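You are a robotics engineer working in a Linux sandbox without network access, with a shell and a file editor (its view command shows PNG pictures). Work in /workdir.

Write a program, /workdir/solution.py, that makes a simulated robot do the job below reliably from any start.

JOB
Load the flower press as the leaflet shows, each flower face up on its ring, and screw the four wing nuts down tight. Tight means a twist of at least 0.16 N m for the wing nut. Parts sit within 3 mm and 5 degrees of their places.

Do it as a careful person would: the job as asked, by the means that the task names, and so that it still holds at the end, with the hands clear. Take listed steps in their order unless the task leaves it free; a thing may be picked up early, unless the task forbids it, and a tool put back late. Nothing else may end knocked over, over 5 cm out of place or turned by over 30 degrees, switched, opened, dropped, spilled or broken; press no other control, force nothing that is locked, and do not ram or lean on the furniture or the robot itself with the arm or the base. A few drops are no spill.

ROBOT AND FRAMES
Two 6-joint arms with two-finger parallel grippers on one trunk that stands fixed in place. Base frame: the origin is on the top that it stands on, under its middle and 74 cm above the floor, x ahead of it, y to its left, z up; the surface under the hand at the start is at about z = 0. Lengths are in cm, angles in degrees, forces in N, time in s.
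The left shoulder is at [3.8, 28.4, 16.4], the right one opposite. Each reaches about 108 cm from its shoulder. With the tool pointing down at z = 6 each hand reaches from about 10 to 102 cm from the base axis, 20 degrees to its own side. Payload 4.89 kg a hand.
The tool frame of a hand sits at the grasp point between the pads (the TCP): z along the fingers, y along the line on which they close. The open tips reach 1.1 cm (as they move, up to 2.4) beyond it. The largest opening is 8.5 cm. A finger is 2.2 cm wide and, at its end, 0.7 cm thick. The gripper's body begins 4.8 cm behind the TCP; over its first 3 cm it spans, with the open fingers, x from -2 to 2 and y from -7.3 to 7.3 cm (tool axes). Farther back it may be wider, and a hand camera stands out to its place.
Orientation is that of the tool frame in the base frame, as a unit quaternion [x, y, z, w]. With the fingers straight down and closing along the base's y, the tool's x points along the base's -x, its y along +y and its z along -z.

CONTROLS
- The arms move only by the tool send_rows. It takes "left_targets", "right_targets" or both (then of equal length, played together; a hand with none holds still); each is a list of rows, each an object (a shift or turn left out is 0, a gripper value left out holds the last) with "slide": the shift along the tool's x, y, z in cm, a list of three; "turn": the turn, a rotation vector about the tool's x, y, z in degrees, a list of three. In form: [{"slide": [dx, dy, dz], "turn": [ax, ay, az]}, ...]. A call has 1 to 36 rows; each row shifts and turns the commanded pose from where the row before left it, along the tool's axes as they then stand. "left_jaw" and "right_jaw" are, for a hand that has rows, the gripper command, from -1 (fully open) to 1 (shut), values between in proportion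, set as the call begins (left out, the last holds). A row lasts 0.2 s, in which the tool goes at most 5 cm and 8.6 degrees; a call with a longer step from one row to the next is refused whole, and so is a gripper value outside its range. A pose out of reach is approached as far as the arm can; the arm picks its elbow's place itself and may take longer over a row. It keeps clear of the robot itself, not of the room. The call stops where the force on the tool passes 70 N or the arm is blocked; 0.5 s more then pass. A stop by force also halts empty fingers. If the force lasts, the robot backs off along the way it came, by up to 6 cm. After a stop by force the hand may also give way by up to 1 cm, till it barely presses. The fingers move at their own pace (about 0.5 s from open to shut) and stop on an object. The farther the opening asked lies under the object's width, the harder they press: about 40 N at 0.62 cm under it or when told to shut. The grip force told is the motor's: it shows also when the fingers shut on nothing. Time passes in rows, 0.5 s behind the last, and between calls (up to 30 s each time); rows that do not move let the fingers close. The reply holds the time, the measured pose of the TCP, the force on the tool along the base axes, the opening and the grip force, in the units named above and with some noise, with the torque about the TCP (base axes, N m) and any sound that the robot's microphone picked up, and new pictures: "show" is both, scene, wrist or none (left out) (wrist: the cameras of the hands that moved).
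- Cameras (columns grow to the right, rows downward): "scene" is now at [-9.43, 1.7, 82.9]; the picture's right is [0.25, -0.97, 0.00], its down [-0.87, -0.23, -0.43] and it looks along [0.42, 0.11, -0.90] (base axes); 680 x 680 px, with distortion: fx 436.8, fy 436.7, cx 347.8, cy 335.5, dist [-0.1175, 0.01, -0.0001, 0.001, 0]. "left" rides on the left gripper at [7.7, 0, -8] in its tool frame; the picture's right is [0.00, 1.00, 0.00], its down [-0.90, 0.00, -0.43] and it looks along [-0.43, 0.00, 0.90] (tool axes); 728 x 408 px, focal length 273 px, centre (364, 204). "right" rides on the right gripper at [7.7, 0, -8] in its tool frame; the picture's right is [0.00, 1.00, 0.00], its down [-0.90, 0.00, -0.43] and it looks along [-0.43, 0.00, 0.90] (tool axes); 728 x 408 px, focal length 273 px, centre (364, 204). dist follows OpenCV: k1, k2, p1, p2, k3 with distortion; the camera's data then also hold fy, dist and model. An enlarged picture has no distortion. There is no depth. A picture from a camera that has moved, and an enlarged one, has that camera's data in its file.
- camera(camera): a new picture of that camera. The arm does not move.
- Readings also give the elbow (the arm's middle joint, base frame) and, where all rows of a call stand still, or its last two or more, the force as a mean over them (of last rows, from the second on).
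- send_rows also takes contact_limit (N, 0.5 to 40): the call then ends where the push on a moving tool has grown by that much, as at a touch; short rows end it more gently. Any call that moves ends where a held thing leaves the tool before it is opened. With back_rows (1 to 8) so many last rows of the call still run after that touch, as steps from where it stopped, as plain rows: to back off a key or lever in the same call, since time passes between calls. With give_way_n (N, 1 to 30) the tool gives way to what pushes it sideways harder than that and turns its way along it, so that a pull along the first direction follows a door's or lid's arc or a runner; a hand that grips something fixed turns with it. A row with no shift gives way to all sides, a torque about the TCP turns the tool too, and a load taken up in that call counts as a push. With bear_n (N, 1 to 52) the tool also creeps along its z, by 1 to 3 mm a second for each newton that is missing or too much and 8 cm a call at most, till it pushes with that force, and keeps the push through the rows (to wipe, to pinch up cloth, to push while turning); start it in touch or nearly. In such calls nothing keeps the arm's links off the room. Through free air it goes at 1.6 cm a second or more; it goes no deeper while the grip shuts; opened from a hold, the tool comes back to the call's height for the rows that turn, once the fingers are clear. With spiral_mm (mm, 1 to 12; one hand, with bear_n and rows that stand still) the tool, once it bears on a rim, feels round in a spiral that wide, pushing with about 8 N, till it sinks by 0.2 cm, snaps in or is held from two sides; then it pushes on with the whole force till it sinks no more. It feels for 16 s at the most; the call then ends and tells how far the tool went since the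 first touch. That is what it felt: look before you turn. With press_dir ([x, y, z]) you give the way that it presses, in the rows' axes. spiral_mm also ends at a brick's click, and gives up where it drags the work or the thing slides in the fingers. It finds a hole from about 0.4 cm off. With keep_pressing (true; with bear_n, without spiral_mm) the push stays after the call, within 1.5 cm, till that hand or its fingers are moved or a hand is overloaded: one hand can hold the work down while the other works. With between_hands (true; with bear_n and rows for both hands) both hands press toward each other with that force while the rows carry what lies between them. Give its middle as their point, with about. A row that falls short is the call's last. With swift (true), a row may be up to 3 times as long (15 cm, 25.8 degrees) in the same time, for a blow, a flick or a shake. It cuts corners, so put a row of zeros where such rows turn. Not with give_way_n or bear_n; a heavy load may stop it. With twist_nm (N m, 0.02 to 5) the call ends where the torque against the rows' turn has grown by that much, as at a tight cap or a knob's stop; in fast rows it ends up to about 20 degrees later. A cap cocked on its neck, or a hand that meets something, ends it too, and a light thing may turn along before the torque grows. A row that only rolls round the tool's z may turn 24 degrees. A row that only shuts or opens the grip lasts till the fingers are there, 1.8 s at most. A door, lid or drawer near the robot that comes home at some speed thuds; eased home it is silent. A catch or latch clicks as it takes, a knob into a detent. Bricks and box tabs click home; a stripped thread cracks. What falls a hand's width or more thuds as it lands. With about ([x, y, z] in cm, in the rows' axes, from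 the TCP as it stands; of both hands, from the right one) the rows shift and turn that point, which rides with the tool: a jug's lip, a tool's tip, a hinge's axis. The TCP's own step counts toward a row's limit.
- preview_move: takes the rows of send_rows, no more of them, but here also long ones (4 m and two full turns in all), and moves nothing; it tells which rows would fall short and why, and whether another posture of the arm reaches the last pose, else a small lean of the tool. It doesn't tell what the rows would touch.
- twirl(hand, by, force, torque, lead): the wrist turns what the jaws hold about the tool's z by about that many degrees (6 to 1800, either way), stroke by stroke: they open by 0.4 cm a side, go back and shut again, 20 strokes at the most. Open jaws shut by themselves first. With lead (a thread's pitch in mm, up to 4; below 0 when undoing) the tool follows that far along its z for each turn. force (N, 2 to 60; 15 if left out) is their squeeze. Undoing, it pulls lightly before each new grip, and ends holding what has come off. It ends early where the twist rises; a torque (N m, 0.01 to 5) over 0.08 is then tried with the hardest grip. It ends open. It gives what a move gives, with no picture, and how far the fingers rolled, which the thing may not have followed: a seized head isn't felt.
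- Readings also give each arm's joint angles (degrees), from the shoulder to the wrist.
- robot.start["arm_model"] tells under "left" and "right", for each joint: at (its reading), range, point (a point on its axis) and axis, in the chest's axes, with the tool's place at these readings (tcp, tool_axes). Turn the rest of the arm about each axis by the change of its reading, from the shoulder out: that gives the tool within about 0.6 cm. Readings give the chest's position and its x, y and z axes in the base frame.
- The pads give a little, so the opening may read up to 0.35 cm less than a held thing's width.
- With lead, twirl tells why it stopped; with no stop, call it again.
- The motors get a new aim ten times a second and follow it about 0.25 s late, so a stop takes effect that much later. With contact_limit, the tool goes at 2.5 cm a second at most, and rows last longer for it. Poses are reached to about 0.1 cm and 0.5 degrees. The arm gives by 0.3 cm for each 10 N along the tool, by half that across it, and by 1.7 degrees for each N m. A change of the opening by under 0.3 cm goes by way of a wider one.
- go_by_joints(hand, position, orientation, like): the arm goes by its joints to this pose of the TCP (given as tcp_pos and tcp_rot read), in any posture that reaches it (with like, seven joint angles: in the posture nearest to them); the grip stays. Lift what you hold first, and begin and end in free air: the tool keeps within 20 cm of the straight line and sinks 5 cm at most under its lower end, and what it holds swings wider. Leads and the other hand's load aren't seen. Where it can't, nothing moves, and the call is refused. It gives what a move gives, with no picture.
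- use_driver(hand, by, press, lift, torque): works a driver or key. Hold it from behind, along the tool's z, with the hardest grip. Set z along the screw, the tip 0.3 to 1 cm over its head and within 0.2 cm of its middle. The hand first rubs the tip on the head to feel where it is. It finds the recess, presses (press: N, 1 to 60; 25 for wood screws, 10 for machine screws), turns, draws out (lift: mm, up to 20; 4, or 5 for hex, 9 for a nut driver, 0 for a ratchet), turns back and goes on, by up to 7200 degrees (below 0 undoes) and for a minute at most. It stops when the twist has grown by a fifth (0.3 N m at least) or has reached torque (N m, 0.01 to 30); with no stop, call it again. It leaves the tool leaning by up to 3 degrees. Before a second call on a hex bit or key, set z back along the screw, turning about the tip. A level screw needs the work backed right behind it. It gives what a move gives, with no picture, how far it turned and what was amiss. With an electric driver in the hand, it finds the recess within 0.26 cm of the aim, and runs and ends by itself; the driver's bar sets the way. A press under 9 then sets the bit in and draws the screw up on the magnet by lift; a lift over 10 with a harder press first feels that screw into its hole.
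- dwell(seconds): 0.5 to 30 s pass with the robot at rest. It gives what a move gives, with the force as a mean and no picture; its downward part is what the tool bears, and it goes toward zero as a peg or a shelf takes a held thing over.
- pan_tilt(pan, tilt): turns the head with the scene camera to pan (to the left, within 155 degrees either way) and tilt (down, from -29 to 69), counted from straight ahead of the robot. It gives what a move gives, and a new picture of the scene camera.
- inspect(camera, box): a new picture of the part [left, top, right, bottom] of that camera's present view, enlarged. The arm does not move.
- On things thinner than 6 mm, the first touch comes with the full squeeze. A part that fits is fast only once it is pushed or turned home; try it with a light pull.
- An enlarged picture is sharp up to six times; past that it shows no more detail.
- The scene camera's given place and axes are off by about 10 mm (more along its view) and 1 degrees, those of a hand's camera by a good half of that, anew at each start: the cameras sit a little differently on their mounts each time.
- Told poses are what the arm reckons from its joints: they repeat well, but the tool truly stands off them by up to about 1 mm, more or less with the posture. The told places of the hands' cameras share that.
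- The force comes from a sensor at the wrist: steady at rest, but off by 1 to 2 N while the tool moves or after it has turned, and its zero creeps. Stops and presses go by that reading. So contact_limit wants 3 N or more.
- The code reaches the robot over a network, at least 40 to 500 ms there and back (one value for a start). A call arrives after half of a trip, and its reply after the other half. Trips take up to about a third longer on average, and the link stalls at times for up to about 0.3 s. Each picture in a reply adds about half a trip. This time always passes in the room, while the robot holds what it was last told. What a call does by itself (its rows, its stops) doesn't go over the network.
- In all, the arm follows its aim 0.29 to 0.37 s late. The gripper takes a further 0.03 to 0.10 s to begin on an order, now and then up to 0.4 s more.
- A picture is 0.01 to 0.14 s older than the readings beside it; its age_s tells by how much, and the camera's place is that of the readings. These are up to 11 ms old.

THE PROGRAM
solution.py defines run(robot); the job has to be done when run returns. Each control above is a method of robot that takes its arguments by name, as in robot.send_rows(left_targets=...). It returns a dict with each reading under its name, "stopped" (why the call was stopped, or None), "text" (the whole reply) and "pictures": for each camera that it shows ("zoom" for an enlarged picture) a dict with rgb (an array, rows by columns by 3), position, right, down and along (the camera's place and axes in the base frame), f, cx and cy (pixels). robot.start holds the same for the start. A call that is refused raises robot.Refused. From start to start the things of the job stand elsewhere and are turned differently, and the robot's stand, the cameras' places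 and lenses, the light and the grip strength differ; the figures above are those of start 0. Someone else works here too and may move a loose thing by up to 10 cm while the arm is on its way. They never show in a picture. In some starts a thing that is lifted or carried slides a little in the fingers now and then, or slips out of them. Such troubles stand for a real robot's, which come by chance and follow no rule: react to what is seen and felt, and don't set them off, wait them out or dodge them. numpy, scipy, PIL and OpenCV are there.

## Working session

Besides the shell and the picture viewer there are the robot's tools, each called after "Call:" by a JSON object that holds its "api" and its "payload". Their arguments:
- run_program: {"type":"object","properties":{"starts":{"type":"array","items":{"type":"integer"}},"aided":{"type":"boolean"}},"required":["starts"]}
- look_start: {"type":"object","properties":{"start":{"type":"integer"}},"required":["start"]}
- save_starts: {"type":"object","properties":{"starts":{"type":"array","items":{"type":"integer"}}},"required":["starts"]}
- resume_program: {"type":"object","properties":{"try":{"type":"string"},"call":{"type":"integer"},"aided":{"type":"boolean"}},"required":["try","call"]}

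Start 0 reads:
t: 0.0
left_tcp_pos: [52.1, 20.76, 26.95]
left_tcp_rot: [0.0, 1.0, 0.0, 0.0]
left_wrist_force: [0.0, 0.0, 0.0]
left_torque: [0.0, 0.0, 0.0]
left_width: 8.53
left_finger_force: 0.0
left_joint angles: [9.4, 0.7, 0.0, 100.7, 101.4, 90.0, 9.4]
left_elbow: [6.4, 41.21, 58.9]
right_tcp_pos: [49.48, -26.62, 33.3]
right_tcp_rot: [0.001, 1.0, -0.002, 0.002]
right_wrist_force: [0.0, 0.0, 0.0]
right_torque: [0.0, 0.0, 0.0]
right_width: 8.53
right_finger_force: 0.1
right_joint angles: [2.7, -6.9, 0.0, 98.5, 91.8, 90.2, 2.8]
right_elbow: [0.8, -41.51, 58.6]
chest position: [0.0, -0.0, 16.41]
chest axes: [[1.0, 0.0, 0.0], [0.0, 1.0, 0.0], [0.0, 0.0, 1.0]]
head pan, tilt: [14.5, 64.4]
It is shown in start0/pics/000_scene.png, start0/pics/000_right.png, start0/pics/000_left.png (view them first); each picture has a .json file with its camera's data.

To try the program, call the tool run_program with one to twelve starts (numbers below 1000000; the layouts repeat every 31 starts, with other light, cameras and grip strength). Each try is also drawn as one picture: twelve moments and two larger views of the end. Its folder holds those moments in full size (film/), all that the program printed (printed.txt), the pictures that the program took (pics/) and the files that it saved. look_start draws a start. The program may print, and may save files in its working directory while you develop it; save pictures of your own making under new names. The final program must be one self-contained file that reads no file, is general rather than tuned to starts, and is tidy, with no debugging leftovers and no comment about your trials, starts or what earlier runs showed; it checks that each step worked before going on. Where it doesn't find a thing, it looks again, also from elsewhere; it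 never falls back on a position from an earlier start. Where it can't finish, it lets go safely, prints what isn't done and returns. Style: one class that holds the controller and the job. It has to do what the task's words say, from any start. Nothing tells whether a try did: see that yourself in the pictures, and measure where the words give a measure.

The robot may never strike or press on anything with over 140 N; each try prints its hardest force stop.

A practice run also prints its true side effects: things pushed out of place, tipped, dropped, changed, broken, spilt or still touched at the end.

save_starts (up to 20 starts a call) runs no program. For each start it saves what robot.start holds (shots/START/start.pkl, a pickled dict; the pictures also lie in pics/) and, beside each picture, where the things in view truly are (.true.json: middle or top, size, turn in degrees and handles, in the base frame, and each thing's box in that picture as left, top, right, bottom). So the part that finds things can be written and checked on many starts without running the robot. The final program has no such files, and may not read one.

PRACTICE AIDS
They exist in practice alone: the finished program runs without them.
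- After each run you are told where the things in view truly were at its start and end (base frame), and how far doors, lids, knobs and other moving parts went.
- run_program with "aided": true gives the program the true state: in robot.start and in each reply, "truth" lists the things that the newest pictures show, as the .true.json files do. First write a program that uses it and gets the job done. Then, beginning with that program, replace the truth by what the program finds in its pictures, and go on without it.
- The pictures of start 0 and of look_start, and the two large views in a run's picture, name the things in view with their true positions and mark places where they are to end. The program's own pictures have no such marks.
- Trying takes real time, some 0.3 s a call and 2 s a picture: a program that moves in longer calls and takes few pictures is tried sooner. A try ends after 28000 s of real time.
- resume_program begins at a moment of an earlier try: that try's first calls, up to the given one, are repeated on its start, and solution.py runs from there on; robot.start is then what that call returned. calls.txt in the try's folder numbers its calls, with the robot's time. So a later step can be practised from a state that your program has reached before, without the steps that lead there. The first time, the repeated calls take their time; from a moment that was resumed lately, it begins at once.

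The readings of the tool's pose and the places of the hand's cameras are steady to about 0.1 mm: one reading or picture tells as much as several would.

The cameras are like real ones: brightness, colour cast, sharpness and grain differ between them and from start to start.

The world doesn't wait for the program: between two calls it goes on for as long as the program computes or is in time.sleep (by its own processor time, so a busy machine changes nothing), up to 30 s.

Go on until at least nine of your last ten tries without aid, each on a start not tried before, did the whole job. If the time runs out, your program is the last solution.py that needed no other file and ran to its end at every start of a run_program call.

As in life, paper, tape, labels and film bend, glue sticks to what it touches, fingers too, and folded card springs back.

```bash
cd /workdir; ls -laR . | head -50; cat start0/pics/*.json; nproc; free -g; python3 -c "import cv2, scipy, numpy, sys; print(cv2.__version__, scipy.__version__, numpy.__version__, sys.version)"
```

```text
.:
total 16
drwxr-xr-x  4 agent agent 4096 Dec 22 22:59 .
drwxr-xr-x 22 root  root  4096 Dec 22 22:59 ..
drwxr-xr-x  2 agent agent 4096 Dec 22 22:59 pics
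drwxr-xr-x  3 agent agent 4096 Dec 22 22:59 start0

./pics:
total 8
drwxr-xr-x 2 agent agent 4096 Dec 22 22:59 .
drwxr-xr-x 4 agent agent 4096 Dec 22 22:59 ..

./start0:
total 12
drwxr-xr-x 3 agent agent 4096 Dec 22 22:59 .
drwxr-xr-x 4 agent agent 4096 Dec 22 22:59 ..
drwxr-xr-x 2 agent agent 4096 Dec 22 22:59 pics

./start0/pics:
total 1536
drwxr-xr-x 2 agent agent   4096 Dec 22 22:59 .
drwxr-xr-x 3 agent agent   4096 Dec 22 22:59 ..
-rw-r--r-- 1 agent agent    194 Jan  1  1970 000_left.json
-rw-r--r-- 1 agent agent 490584 Jan  1  1970 000_left.png
-rw-r--r-- 1 agent agent    194 Jan  1  1970 000_right.json
-rw-r--r-- 1 agent agent 403598 Jan  1  1970 000_right.png
-rw-r--r-- 1 agent agent    266 Jan  1  1970 000_scene.json
-rw-r--r-- 1 agent agent 652769 Jan  1  1970 000_scene.png
{"position": [44.35, 20.83, 34.85], "right": [-0.0012, 1.0, -0.0018], "down": [0.9025, 0.0018, 0.4307], "along": [0.4307, -0.0012, -0.9025], "f": 272.8, "cx": 364.0, "cy": 204.0, "age_s": 0.038}{"position": [41.72, -26.63, 41.27], "right": [-0.0003, 1.0, -0.0046], "down": [0.9013, 0.0023, 0.4333], "along": [0.4333, -0.004, -0.9013], "f": 272.8, "cx": 364.0, "cy": 204.0, "age_s": 0.025}{"position": [-9.43, 1.7, 82.9], "right": [0.25, -0.9682, 0.0], "down": [-0.8734, -0.2255, -0.4316], "along": [0.4179, 0.1079, -0.9021], "f": 436.8, "cx": 347.8, "cy": 335.5, "fy": 436.7, "dist": [-0.1175, 0.01, -0.0001, 0.001, 0], "model": "radial", "age_s": 0.037}2
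               total        used        free      shared  buff/cache   available
Mem:               3           0           3           0           0           3
Swap:              0           0           0
4.12.0 1.16.1 2.3.5 3.13.15 (main, Aug  5 2026, 12:25:43) [GCC 15.3.0]
```

View /workdir/start0/pics/000_scene.png

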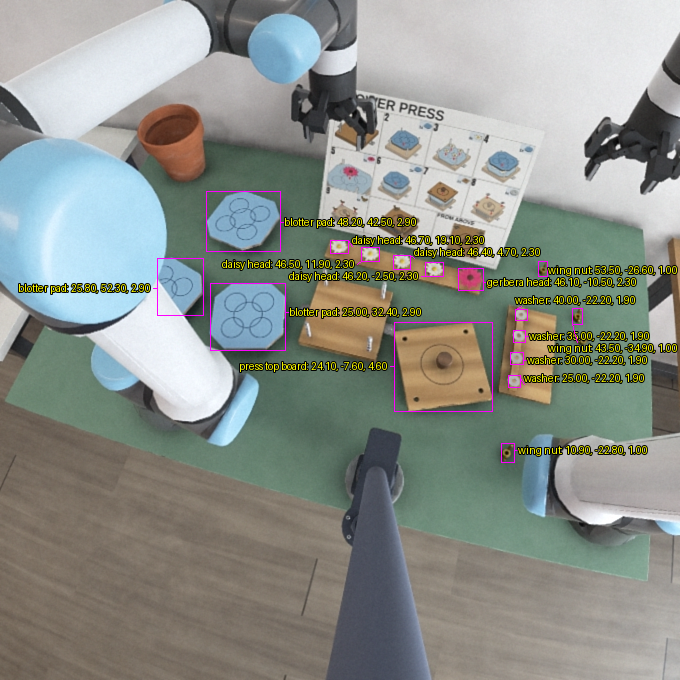

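View /workdir/start0/pics/000_right.png

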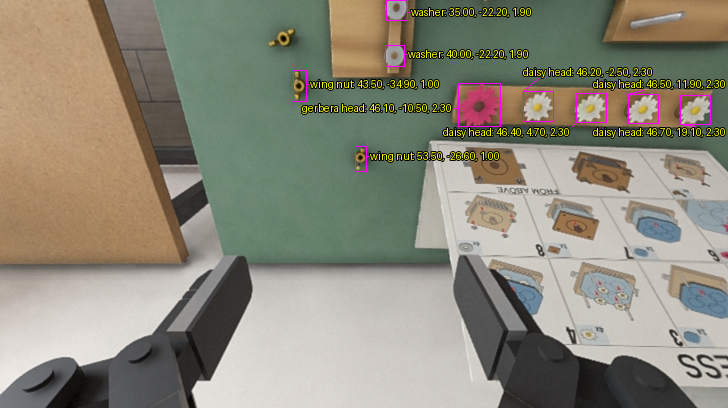

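View /workdir/start0/pics/000_left.png

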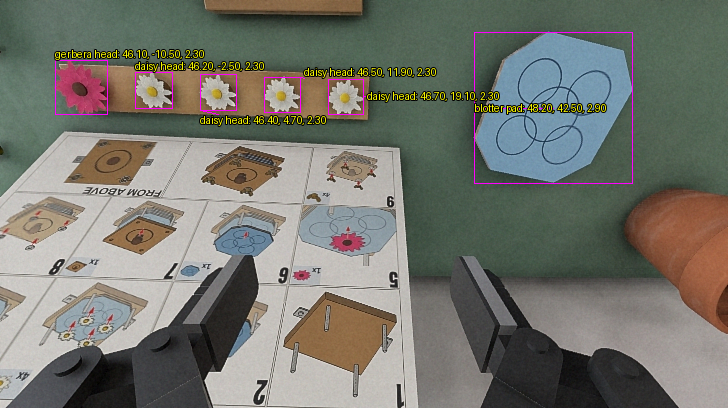

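Call:
{"api": "save_starts", "payload": {"starts": [0,1,2,3,4,5,6,7,8,9,10,11,12,13,14,15]}}

```text
shots/0: start.pkl, pics/000_scene.true.json, pics/000_right.true.json, pics/000_left.true.json
shots/1: start.pkl, pics/000_scene.true.json, pics/000_right.true.json, pics/000_left.true.json
shots/2: start.pkl, pics/000_scene.true.json, pics/000_right.true.json, pics/000_left.true.json
shots/3: start.pkl, pics/000_scene.true.json, pics/000_right.true.json, pics/000_left.true.json
shots/4: start.pkl, pics/000_scene.true.json, pics/000_right.true.json, pics/000_left.true.json
shots/5: start.pkl, pics/000_scene.true.json, pics/000_right.true.json, pics/000_left.true.json
shots/6: start.pkl, pics/000_scene.true.json, pics/000_right.true.json, pics/000_left.true.json
shots/7: start.pkl, pics/000_scene.true.json, pics/000_right.true.json, pics/000_left.true.json
shots/8: start.pkl, pics/000_scene.true.json, pics/000_right.true.json, pics/000_left.true.json
shots/9: start.pkl, pics/000_scene.true.json, pics/000_right.true.json, pics/000_left.true.json
shots/10: start.pkl, pics/000_scene.true.json, pics/000_right.true.json, pics/000_left.true.json
shots/11: start.pkl, pics/000_scene.true.json, pics/000_right.true.json, pics/000_left.true.json
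shots/12: start.pkl, pics/000_scene.true.json, pics/000_right.true.json, pics/000_left.true.json
shots/13: start.pkl, pics/000_scene.true.json, pics/000_right.true.json, pics/000_left.true.json
shots/14: start.pkl, pics/000_scene.true.json, pics/000_right.true.json, pics/000_left.true.json
shots/15: start.pkl, pics/000_scene.true.json, pics/000_right.true.json, pics/000_left.true.json
```

```bash
cd /workdir; ls -R shots | head -40; cat shots/0/pics/*scene*.true.json
```

```text
shots:
0
1
10
11
12
13
14
15
2
3
4
5
6
7
8
9

shots/0:
pics
start.pkl

shots/0/pics:
000_left.json
000_left.png
000_left.true.json
000_right.json
000_right.png
000_right.true.json
000_scene.json
000_scene.png
000_scene.true.json

shots/1:
pics
start.pkl

shots/1/pics:
000_left.json
000_left.png
{"time_s": 0.0, "things": [{"name": "blotter pad", "centre": [25.0, 32.4, 2.9], "size": [14.8, 14.8, 0.7], "yaw": -75.0, "tilt": 0, "foot_top_z": [2.5, 3.2], "box": [210, 283, 285, 350]}, {"name": "blotter pad", "centre": [25.8, 52.3, 2.9], "size": [14.8, 14.8, 0.7], "yaw": -108.0, "tilt": 0, "foot_top_z": [2.5, 3.2], "box": [157, 258, 203, 315]}, {"name": "blotter pad", "centre": [48.2, 42.5, 2.9], "size": [14.8, 14.8, 0.7], "yaw": -101.0, "tilt": 0, "foot_top_z": [2.5, 3.2], "box": [206, 191, 280, 251]}, {"name": "daisy head", "centre": [46.7, 19.1, 2.3], "size": [4.0, 4.0, 0.5], "yaw": -91.0, "tilt": 0, "foot_top_z": [2.0, 2.5], "box": [330, 240, 348, 253]}, {"name": "daisy head", "centre": [46.5, 11.9, 2.3], "size": [4.0, 4.0, 0.5], "yaw": -91.0, "tilt": 0, "foot_top_z": [2.0, 2.5], "box": [361, 247, 379, 261]}, {"name": "daisy head", "centre": [46.4, 4.7, 2.3], "size": [4.0, 4.0, 0.5], "yaw": -91.0, "tilt": 0, "foot_top_z": [2.0, 2.5], "box": [393, 255, 410, 269]}, {"name": "daisy head", "centre": [46.2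, -2.5, 2.3], "size": [4.0, 4.0, 0.5], "yaw": -91.0, "tilt": 0, "foot_top_z": [2.0, 2.5], "box": [425, 262, 443, 276]}, {"name": "gerbera head", "centre": [46.1, -10.5, 2.3], "size": [5.5, 5.5, 0.5], "yaw": -91.0, "tilt": 0, "foot_top_z": [2.0, 2.5], "box": [458, 268, 483, 290]}, {"name": "press top board", "centre": [24.1, -7.6, 4.6], "size": [16.0, 16.0, 4.2], "yaw": -68.0, "tilt": 0, "foot_top_z": [2.5, 6.7], "box": [394, 322, 492, 411]}, {"name": "washer", "centre": [25.0, -22.2, 1.9], "size": [2.4, 2.3, 0.2], "yaw": -90.0, "tilt": 0, "foot_top_z": [1.8, 2.0], "box": [508, 375, 520, 387]}, {"name": "washer", "centre": [30.0, -22.2, 1.9], "size": [2.4, 2.3, 0.2], "yaw": -90.0, "tilt": 0, "foot_top_z": [1.8, 2.0], "box": [510, 352, 523, 364]}, {"name": "washer", "centre": [35.0, -22.2, 1.9], "size": [2.4, 2.3, 0.2], "yaw": -90.0, "tilt": 0, "foot_top_z": [1.8, 2.0], "box": [513, 330, 525, 342]}, {"name": "washer", "centre": [40.0, -22.2, 1.9], "size": [2.4, 2.3, 0.2], "yaw": -90.0, "tilt": 0, "foot_top_z": [1.8, 2.0], "box": [515, 309, 527, 320]}, {"name": "wing nut", "centre": [43.5, -34.9, 1.0], "size": [3.8, 1.7, 2.1], "yaw": 174.0, "tilt": 0, "foot_top_z": [0.0, 2.1], "box": [572, 308, 582, 324]}, {"name": "wing nut", "centre": [53.5, -26.6, 1.0], "size": [3.8, 1.7, 2.1], "yaw": -13.0, "tilt": 0, "foot_top_z": [0.0, 2.1], "box": [538, 261, 547, 276]}, {"name": "wing nut", "centre": [10.9, -22.8, 1.0], "size": [3.8, 1.7, 2.1], "yaw": 160.0, "tilt": 0, "foot_top_z": [0.0, 2.1], "box": [501, 443, 514, 462]}]}
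```

```bash
cd /workdir; python3 -c "
import pickle
s=pickle.load(open('shots/0/start.pkl','rb'))
for k,v in s.items():
    if k=='pictures':
        for c,p in v.items(): print(c,{a:(b if a!='rgb' else b.shape) for a,b in p.items()})
    else: print(k,v)
"
python3 -c "
from PIL import Image
for g in range(4):
    W=Image.new('RGB',(1360,1360))
    for i in range(4):
        W.paste(Image.open(f'shots/{g*4+i}/pics/000_scene.png'),((i%2)*680,(i//2)*680))
    W.save(f'pics/m{g}.png')
"
```

```text
stopped None
text t: 0.0
left_tcp_pos: [52.1, 20.76, 26.95]
left_tcp_rot: [0.0, 1.0, 0.0, 0.0]
left_wrist_force: [0.0, 0.0, 0.0]
left_torque: [0.0, 0.0, 0.0]
left_width: 8.53
left_finger_force: 0.0
left_joint angles: [9.4, 0.7, 0.0, 100.7, 101.4, 90.0, 9.4]
left_elbow: [6.4, 41.21, 58.9]
right_tcp_pos: [49.48, -26.62, 33.3]
right_tcp_rot: [0.001, 1.0, -0.002, 0.002]
right_wrist_force: [0.0, 0.0, 0.0]
right_torque: [0.0, 0.0, 0.0]
right_width: 8.53
right_finger_force: 0.1
right_joint angles: [2.7, -6.9, 0.0, 98.5, 91.8, 90.2, 2.8]
right_elbow: [0.8, -41.51, 58.6]
chest position: [0.0, -0.0, 16.41]
chest axes: [[1.0, 0.0, 0.0], [0.0, 1.0, 0.0], [0.0, 0.0, 1.0]]
head pan, tilt: [14.5, 64.4]
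t 0.0
left_tcp_pos [52.1, 20.76, 26.95]
left_tcp_rot [0.0, 1.0, 0.0, 0.0]
left_wrist_force [0.0, 0.0, 0.0]
left_torque [0.0, 0.0, 0.0]
left_width 8.53
left_finger_force 0.0
left_joint angles [9.4, 0.7, 0.0, 100.7, 101.4, 90.0, 9.4]
left_elbow [6.4, 41.21, 58.9]
right_tcp_pos [49.48, -26.62, 33.3]
right_tcp_rot [0.001, 1.0, -0.002, 0.002]
right_wrist_force [0.0, 0.0, 0.0]
right_torque [0.0, 0.0, 0.0]
right_width 8.53
right_finger_force 0.1
right_joint angles [2.7, -6.9, 0.0, 98.5, 91.8, 90.2, 2.8]
right_elbow [0.8, -41.51, 58.6]
chest position [0.0, -0.0, 16.41]
chest axes [[1.0, 0.0, 0.0], [0.0, 1.0, 0.0], [0.0, 0.0, 1.0]]
head pan, tilt [14.5, 64.4]
scene {'position': array([-9.43,  1.7 , 82.9 ]), 'right': array([ 0.25  , -0.9682,  0.    ]), 'down': array([-0.8734, -0.2255, -0.4316]), 'along': array([ 0.4179,  0.1079, -0.9021]), 'f': 436.8, 'cx': 347.8, 'cy': 335.5, 'fy': 436.7, 'dist': array([-1.175e-01,  1.000e-02, -1.000e-04,  1.000e-03,  0.000e+00]), 'model': 'radial', 'age_s': 0.037, 'rgb': (680, 680, 3)}
right {'position': array([ 41.72, -26.63,  41.27]), 'right': array([-3.0e-04,  1.0e+00, -4.6e-03]), 'down': array([0.9013, 0.0023, 0.4333]), 'along': array([ 0.4333, -0.004 , -0.9013]), 'f': 272.8, 'cx': 364.0, 'cy': 204.0, 'age_s': 0.025, 'rgb': (408, 728, 3)}
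left {'position': array([44.35, 20.83, 34.85]), 'right': array([-0.0012,  1.    , -0.0018]), 'down': array([0.9025, 0.0018, 0.4307]), 'along': array([ 0.4307, -0.0012, -0.9025]), 'f': 272.8, 'cx': 364.0, 'cy': 204.0, 'age_s': 0.038, 'rgb': (408, 728, 3)}
arm_model {'left': {'at': [9.42, 0.69, 0.0, 100.71, 101.43, 89.96, 9.39], 'range': [[-170.0, 170.0], [-95.0, 112.0], [0.0, 0.0], [2.0, 164.0], [-66.0, 273.0], [-170.0, 170.0], [-175.0, 175.0]], 'point': [[6.0, 42.0, 0.0], [3.74, 28.39, 0.0], [3.74, 28.39, 0.0], [6.39, 41.23, 42.5], [44.3, 34.94, 34.75], [42.22, 22.41, 34.75], [52.09, 20.76, 24.75]], 'axis': [[0.0, 0.0, -1.0], [0.1636, 0.9865, 0.0], [0.0, 0.0, 0.0], [0.1636, 0.9865, 0.0], [-0.1636, -0.9865, 0.0], [0.9865, -0.1636, 0.0005], [-0.0004, 0.0007, 1.0]], 'slides': [False, False, False, False, False, False, False], 'tcp': [52.1, 20.75, 10.55], 'tool_axes': [[-1.0, 0.0005, -0.0004], [0.0005, 1.0, -0.0007], [0.0004, -0.0007, -1.0]]}, 'right': {'at': [2.71, -6.93, 0.0, 98.52, 91.77, 90.22, 2.77], 'range': [[-170.0, 170.0], [-95.0, 112.0], [0.0, 0.0], [2.0, 164.0], [-66.0, 273.0], [-170.0, 170.0], [-175.0, 175.0]], 'point': [[6.0, -42.0, 0.0], [5.35, -28.22, 0.0], [5.35, -28.22, 0.0], [0.85, -41.54, 42.19], [39.99, -39.69, 41.1], [39.39, -27.01, 41.1], [49.41, -26.57, 31.13]], 'axis': [[0.0, 0.0, 1.0], [-0.0472, 0.9989, 0.0], [0.0, 0.0, 0.0], [-0.0472, 0.9989, 0.0], [0.0472, -0.9989, 0.0], [-0.9989, -0.0472, -0.0031], [0.0032, -0.0036, -1.0]], 'slides': [False, False, False, False, False, False, False], 'tcp': [49.46, -26.62, 16.93], 'tool_axes': [[-1.0, 0.001, -0.0032], [0.0011, 1.0, -0.0036], [0.0032, -0.0036, -1.0]]}}
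```

View /workdir/pics/m0.png

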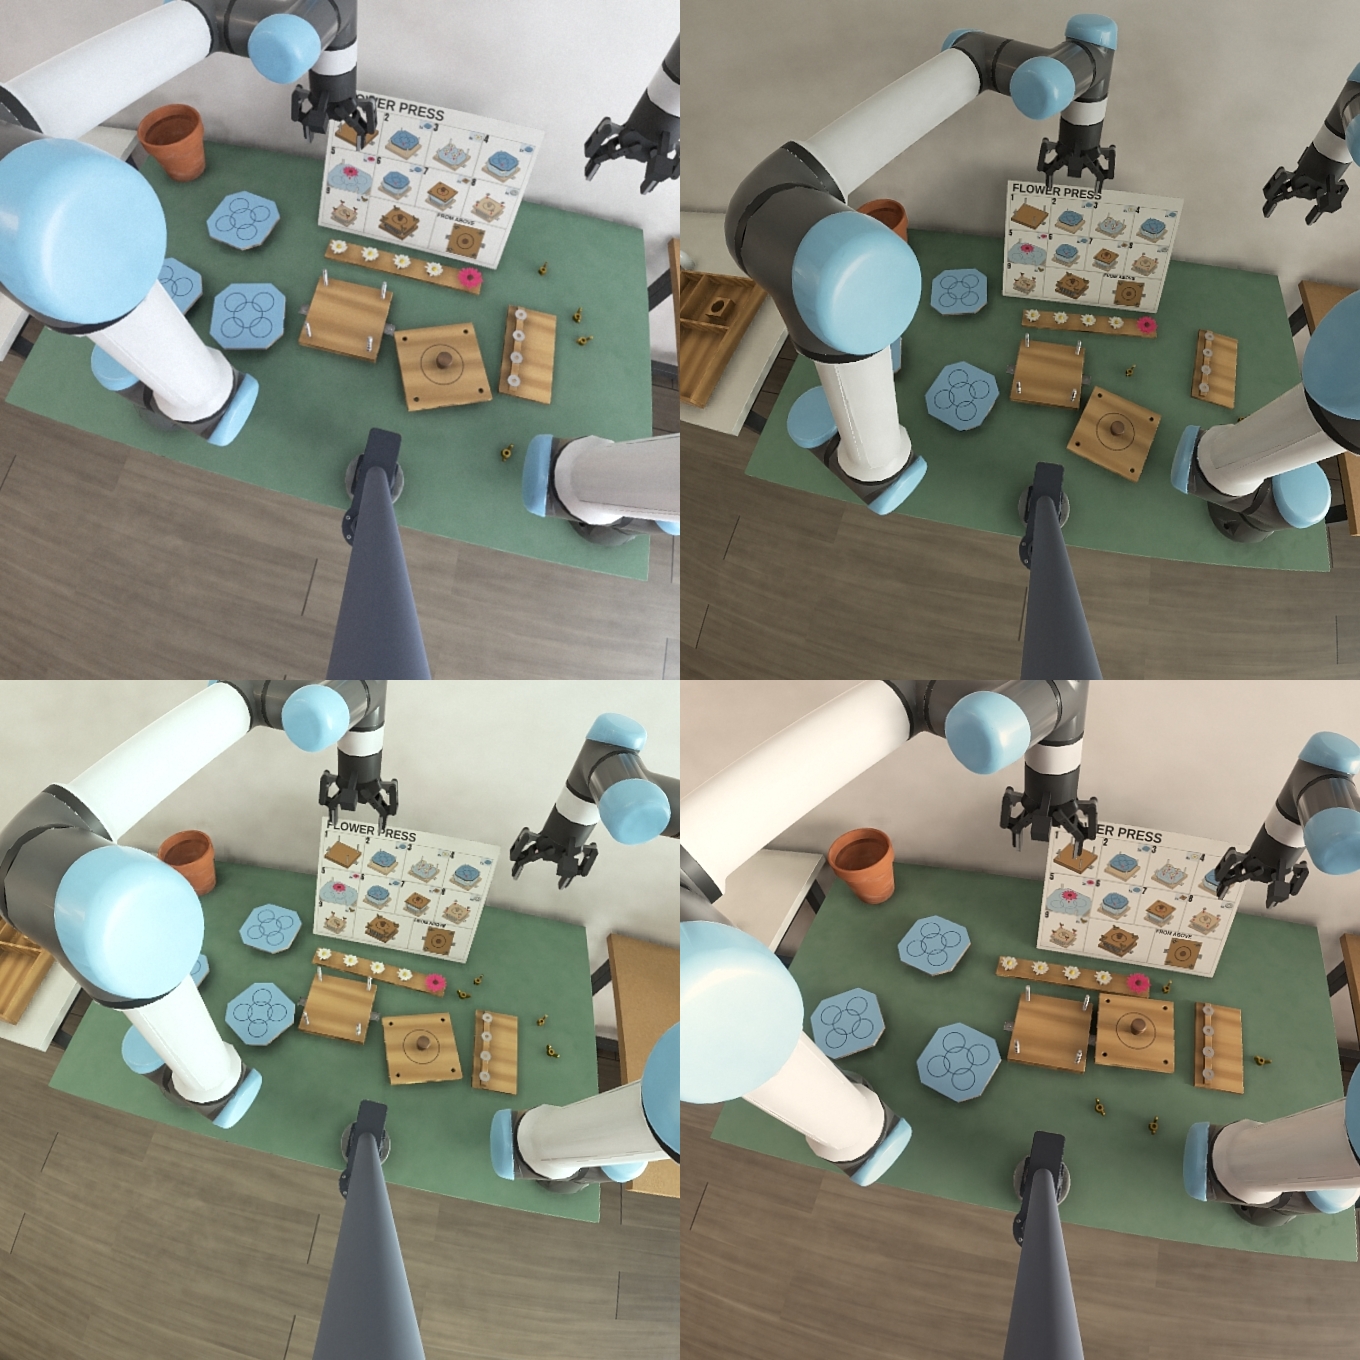

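View /workdir/pics/m1.png

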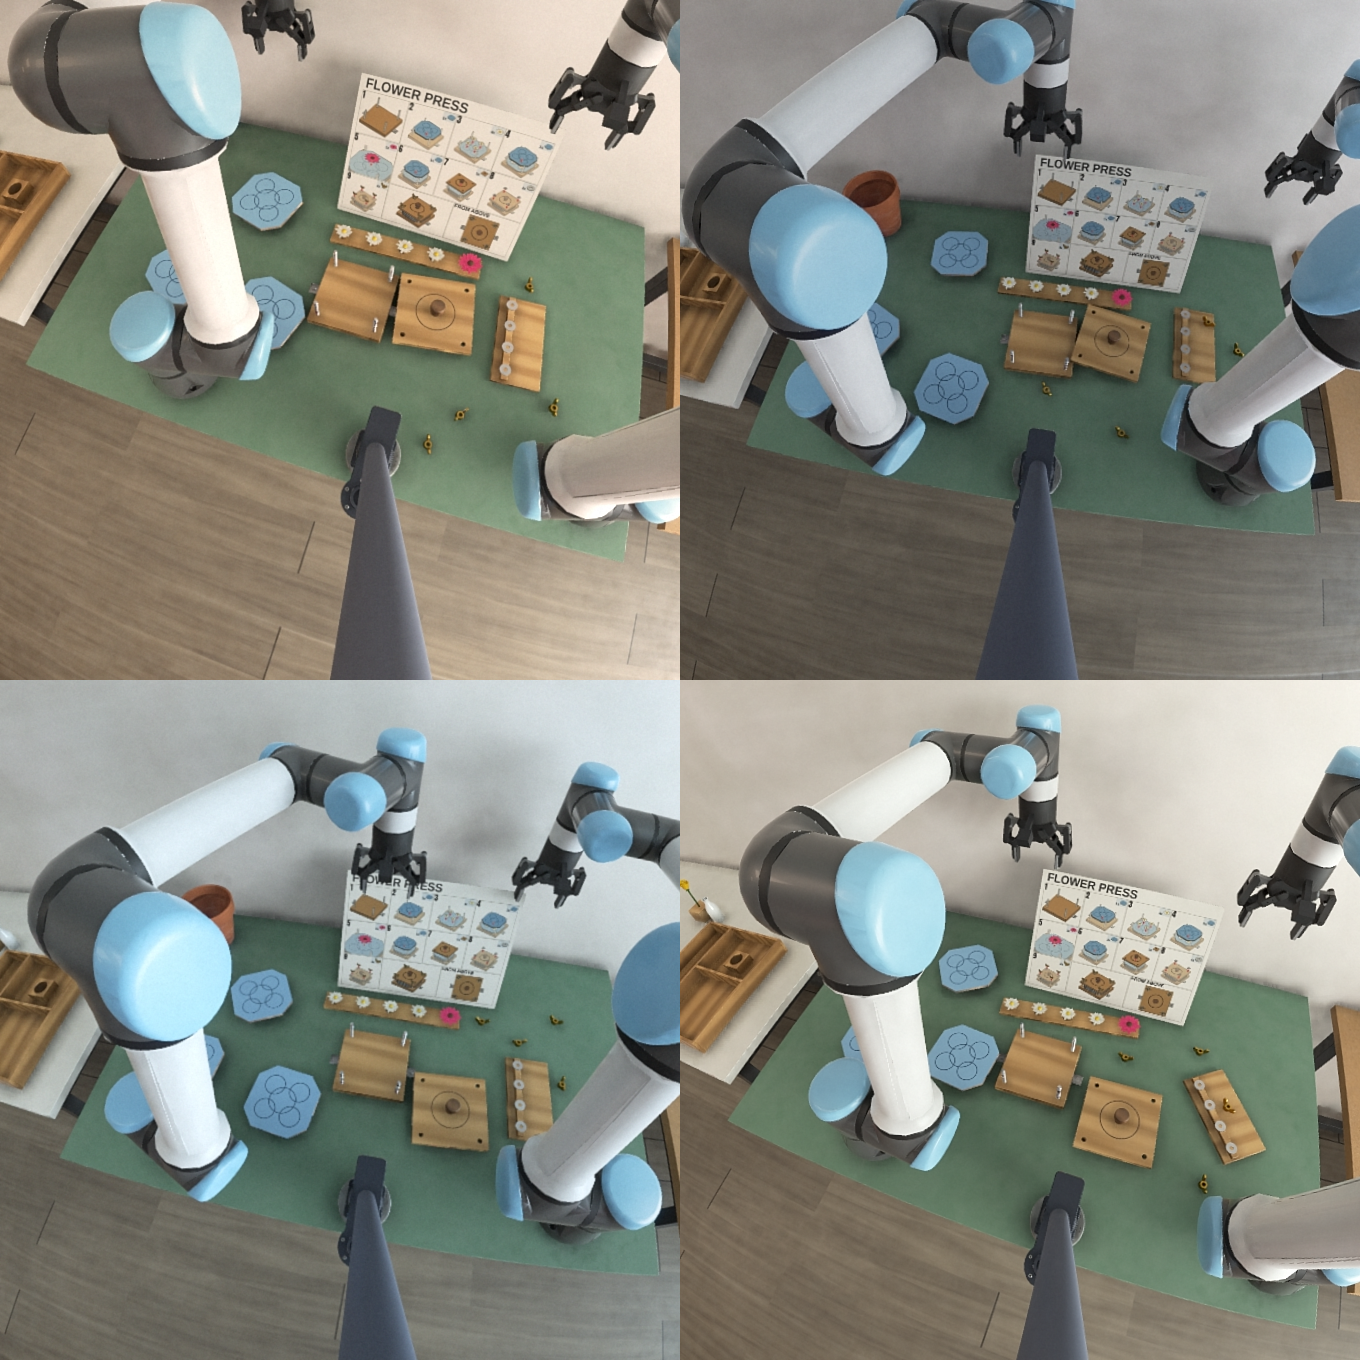

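```bash
cd /workdir; cat > solution.py <<'EOF'
import numpy as np
def run(robot):
    print(robot.start.keys())
    for box in [(340,70,460,190),(440,85,560,205),(335,140,455,260),(425,150,545,270),(300,240,410,350),(380,260,490,370),(470,285,580,395),(220,160,320,260),(325,205,415,295),(405,215,495,305)]:
        r=robot.inspect(camera='scene',box=list(box))
        print({k:v for k,v in r['pictures']['zoom'].items() if k!='rgb'}, r['pictures']['zoom']['rgb'].shape)
    print(r['text'])
EOF
```

```text
(no output)
```

Call:
{"api": "run_program", "payload": {"starts": [4], "aided": true}}

```text
start 4: the program ran to its end; ended at 2 s after 10 calls; force stops 0; side effects: none; picture: runs/002_start4/film.png
truly, at the start (base frame, cm): blotter pad middle [20.8, 29.6, 2.9], turned -108.0 degrees; blotter pad middle [24.5, 50.8, 2.9], turned -127.0 degrees; blotter pad middle [48.3, 40.2, 2.9], turned -107.0 degrees; daisy head middle [45.7, 20.2, 2.3], turned -89.0 degrees; daisy head middle [45.9, 13.0, 2.3], turned -89.0 degrees; daisy head middle [46.1, 5.8, 2.3], turned -89.0 degrees; daisy head middle [46.2, -1.4, 2.3], turned -89.0 degrees; gerbera head middle [46.4, -9.4, 2.3], turned -89.0 degrees; press top board middle [31.5, -4.3, 4.6], turned -82.0 degrees; washer middle [24.1, -21.2, 1.9], turned -86.0 degrees; washer middle [29.1, -20.9, 1.9], turned -86.0 degrees; washer middle [34.1, -20.5, 1.9], turned -86.0 degrees; washer middle [39.1, -20.2, 1.9], turned -86.0 degrees; wing nut middle [19.6, -32.8, 1.0], turned 2.0 degrees; wing nut middle [45.8, -23.7, 1.0], turned -168.0 degrees; wing nut middle [5.2, -9.7, 1.0], turned -164.0 degrees
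truly, at the end (base frame, cm): blotter pad middle [20.8, 29.6, 2.9], turned -108.0 degrees; blotter pad middle [24.5, 50.8, 2.9], turned -127.0 degrees; blotter pad middle [48.3, 40.2, 2.9], turned -107.0 degrees; daisy head middle [45.7, 20.2, 2.3], turned -89.0 degrees; daisy head middle [45.9, 13.0, 2.3], turned -89.0 degrees; daisy head middle [46.1, 5.8, 2.3], turned -89.0 degrees; daisy head middle [46.2, -1.4, 2.3], turned -89.0 degrees; gerbera head middle [46.4, -9.4, 2.3], turned -89.0 degrees; press top board middle [31.5, -4.3, 4.6], turned -82.0 degrees; washer middle [24.1, -21.2, 1.9], turned -86.0 degrees; washer middle [29.1, -20.9, 1.9], turned -86.0 degrees; washer middle [34.1, -20.5, 1.9], turned -86.0 degrees; washer middle [39.1, -20.2, 1.9], turned -86.0 degrees; wing nut middle [19.6, -32.8, 1.0], turned 2.0 degrees; wing nut middle [45.8, -23.7, 1.0], turned -168.0 degrees; wing nut middle [5.2, -9.7, 1.0], turned -164.0 degrees
]), 'right': array([ 0.2925, -0.9563,  0.    ]), 'down': array([-0.8906, -0.2724, -0.3641]), 'along': array([ 0.3482,  0.1065, -0.9313]), 'f': 2096.0, 'cx': 60.8, 'cy': 1424.5, 'age_s': 0.035} (680, 680, 3)
{'position': array([-10.12,   1.8 ,  82.42]), 'right': array([ 0.2925, -0.9563,  0.    ]), 'down': array([-0.8906, -0.2724, -0.3641]), 'along': array([ 0.3482,  0.1065, -0.9313]), 'f': 2028.1, 'cx': -450.3, 'cy': 1327.6, 'age_s': 0.051} (680, 680, 3)
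{'position': array([-10.12,   1.8 ,  82.42]), 'right': array([ 0.2925, -0.9563,  0.    ]), 'down': array([-0.8906, -0.2724, -0.3641]), 'along': array([ 0.3482,  0.1065, -0.9313]), 'f': 2231.6, 'cx': 77.7, 'cy': 1087.0, 'age_s': 0.034} (680, 680, 3)
{'position': array([-10.12,   1.8 ,  82.42]), 'right': array([ 0.2925, -0.9563,  0.    ]), 'down': array([-0.8906, -0.2724, -0.3641]), 'along': array([ 0.3482,  0.1065, -0.9313]), 'f': 2173.9, 'cx': -406.6, 'cy': 1024.0, 'age_s': 0.04} (680, 680, 3)
{'position': array([-10.12,   1.8 ,  82.42]), 'right': array([ 0.2925, -0.9563,  0.    ]), 'down': array([-0.8906, -0.2724, -0.3641]), 'along': array([ 0.3482,  0.1065, -0.9313]), 'f': 2548.6, 'cx': 295.5, 'cy': 590.7, 'age_s': 0.033} (680, 680, 3)
{'position': array([-10.12,   1.8 ,  82.42]), 'right': array([ 0.2925, -0.9563,  0.    ]), 'down': array([-0.8906, -0.2724, -0.3641]), 'along': array([ 0.3482,  0.1065, -0.9313]), 'f': 2515.2, 'cx': -195.2, 'cy': 466.4, 'age_s': 0.049} (680, 680, 3)
{'position': array([-10.12,   1.8 ,  82.42]), 'right': array([ 0.2925, -0.9563,  0.    ]), 'down': array([-0.8906, -0.2724, -0.3641]), 'along': array([ 0.3482,  0.1065, -0.9313]), 'f': 2388.0, 'cx': -708.5, 'cy': 312.7, 'age_s': 0.031} (680, 680, 3)
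{'position': array([-10.12,   1.8 ,  82.42]), 'right': array([ 0.2925, -0.9563,  0.    ]), 'down': array([-0.8906, -0.2724, -0.3641]), 'along': array([ 0.3482,  0.1065, -0.9313]), 'f': 2669.9, 'cx': 855.0, 'cy': 1167.0, 'age_s': 0.034} (680, 680, 3)
{'position': array([-10.12,   1.8 ,  82.42]), 'right': array([ 0.2925, -0.9563,  0.    ]), 'down': array([-0.8906, -0.2724, -0.3641]), 'along': array([ 0.3482,  0.1065, -0.9313]), 'f': 3075.7, 'cx': 173.2, 'cy': 979.9, 'age_s': 0.05} (680, 680, 3)
{'position': array([-10.12,   1.8 ,  82.42]), 'right': array([ 0.2925, -0.9563,  0.    ]), 'down': array([-0.8906, -0.2724, -0.3641]), 'along': array([ 0.3482,  0.1065, -0.9313]), 'f': 3023.9, 'cx': -417.2, 'cy': 900.3, 'age_s': 0.056} (680, 680, 3)
7.27 times; it has an f, cx and cy of its own
```

```bash
cd /workdir; ls runs/002_start4 runs/002_start4/pics; cat runs/002_start4/calls.txt; python3 -c "
from PIL import Image
import glob
f=sorted(glob.glob('runs/002_start4/pics/*zoom*.png'))
print(f)
for g,idx in enumerate([[0,1,2,3],[8,9,4,5]]):
    W=Image.new('RGB',(1360,1360))
    for i in range(4):
        W.paste(Image.open(f[idx[i]]),((i%2)*680,(i//2)*680))
    W.save(f'pics/m{g}.png')
"
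```

```text
runs/002_start4:
calls.txt
film
film.png
pics
printed.txt
solution.py

runs/002_start4/pics:
000_left.json
000_left.png
000_right.json
000_right.png
000_scene.json
000_scene.png
001_zoom.json
001_zoom.png
002_zoom.json
002_zoom.png
003_zoom.json
003_zoom.png
004_zoom.json
004_zoom.png
005_zoom.json
005_zoom.png
006_zoom.json
006_zoom.png
007_zoom.json
007_zoom.png
008_zoom.json
008_zoom.png
009_zoom.json
009_zoom.png
010_zoom.json
010_zoom.png
1 0.1 s inspect
2 0.2 s inspect
3 0.4 s inspect
4 0.5 s inspect
5 0.7 s inspect
6 0.8 s inspect
7 1.0 s inspect
8 1.1 s inspect
9 1.3 s inspect
10 1.4 s inspect
['runs/002_start4/pics/001_zoom.png', 'runs/002_start4/pics/002_zoom.png', 'runs/002_start4/pics/003_zoom.png', 'runs/002_start4/pics/004_zoom.png', 'runs/002_start4/pics/005_zoom.png', 'runs/002_start4/pics/006_zoom.png', 'runs/002_start4/pics/007_zoom.png', 'runs/002_start4/pics/008_zoom.png', 'runs/002_start4/pics/009_zoom.png', 'runs/002_start4/pics/010_zoom.png']
```

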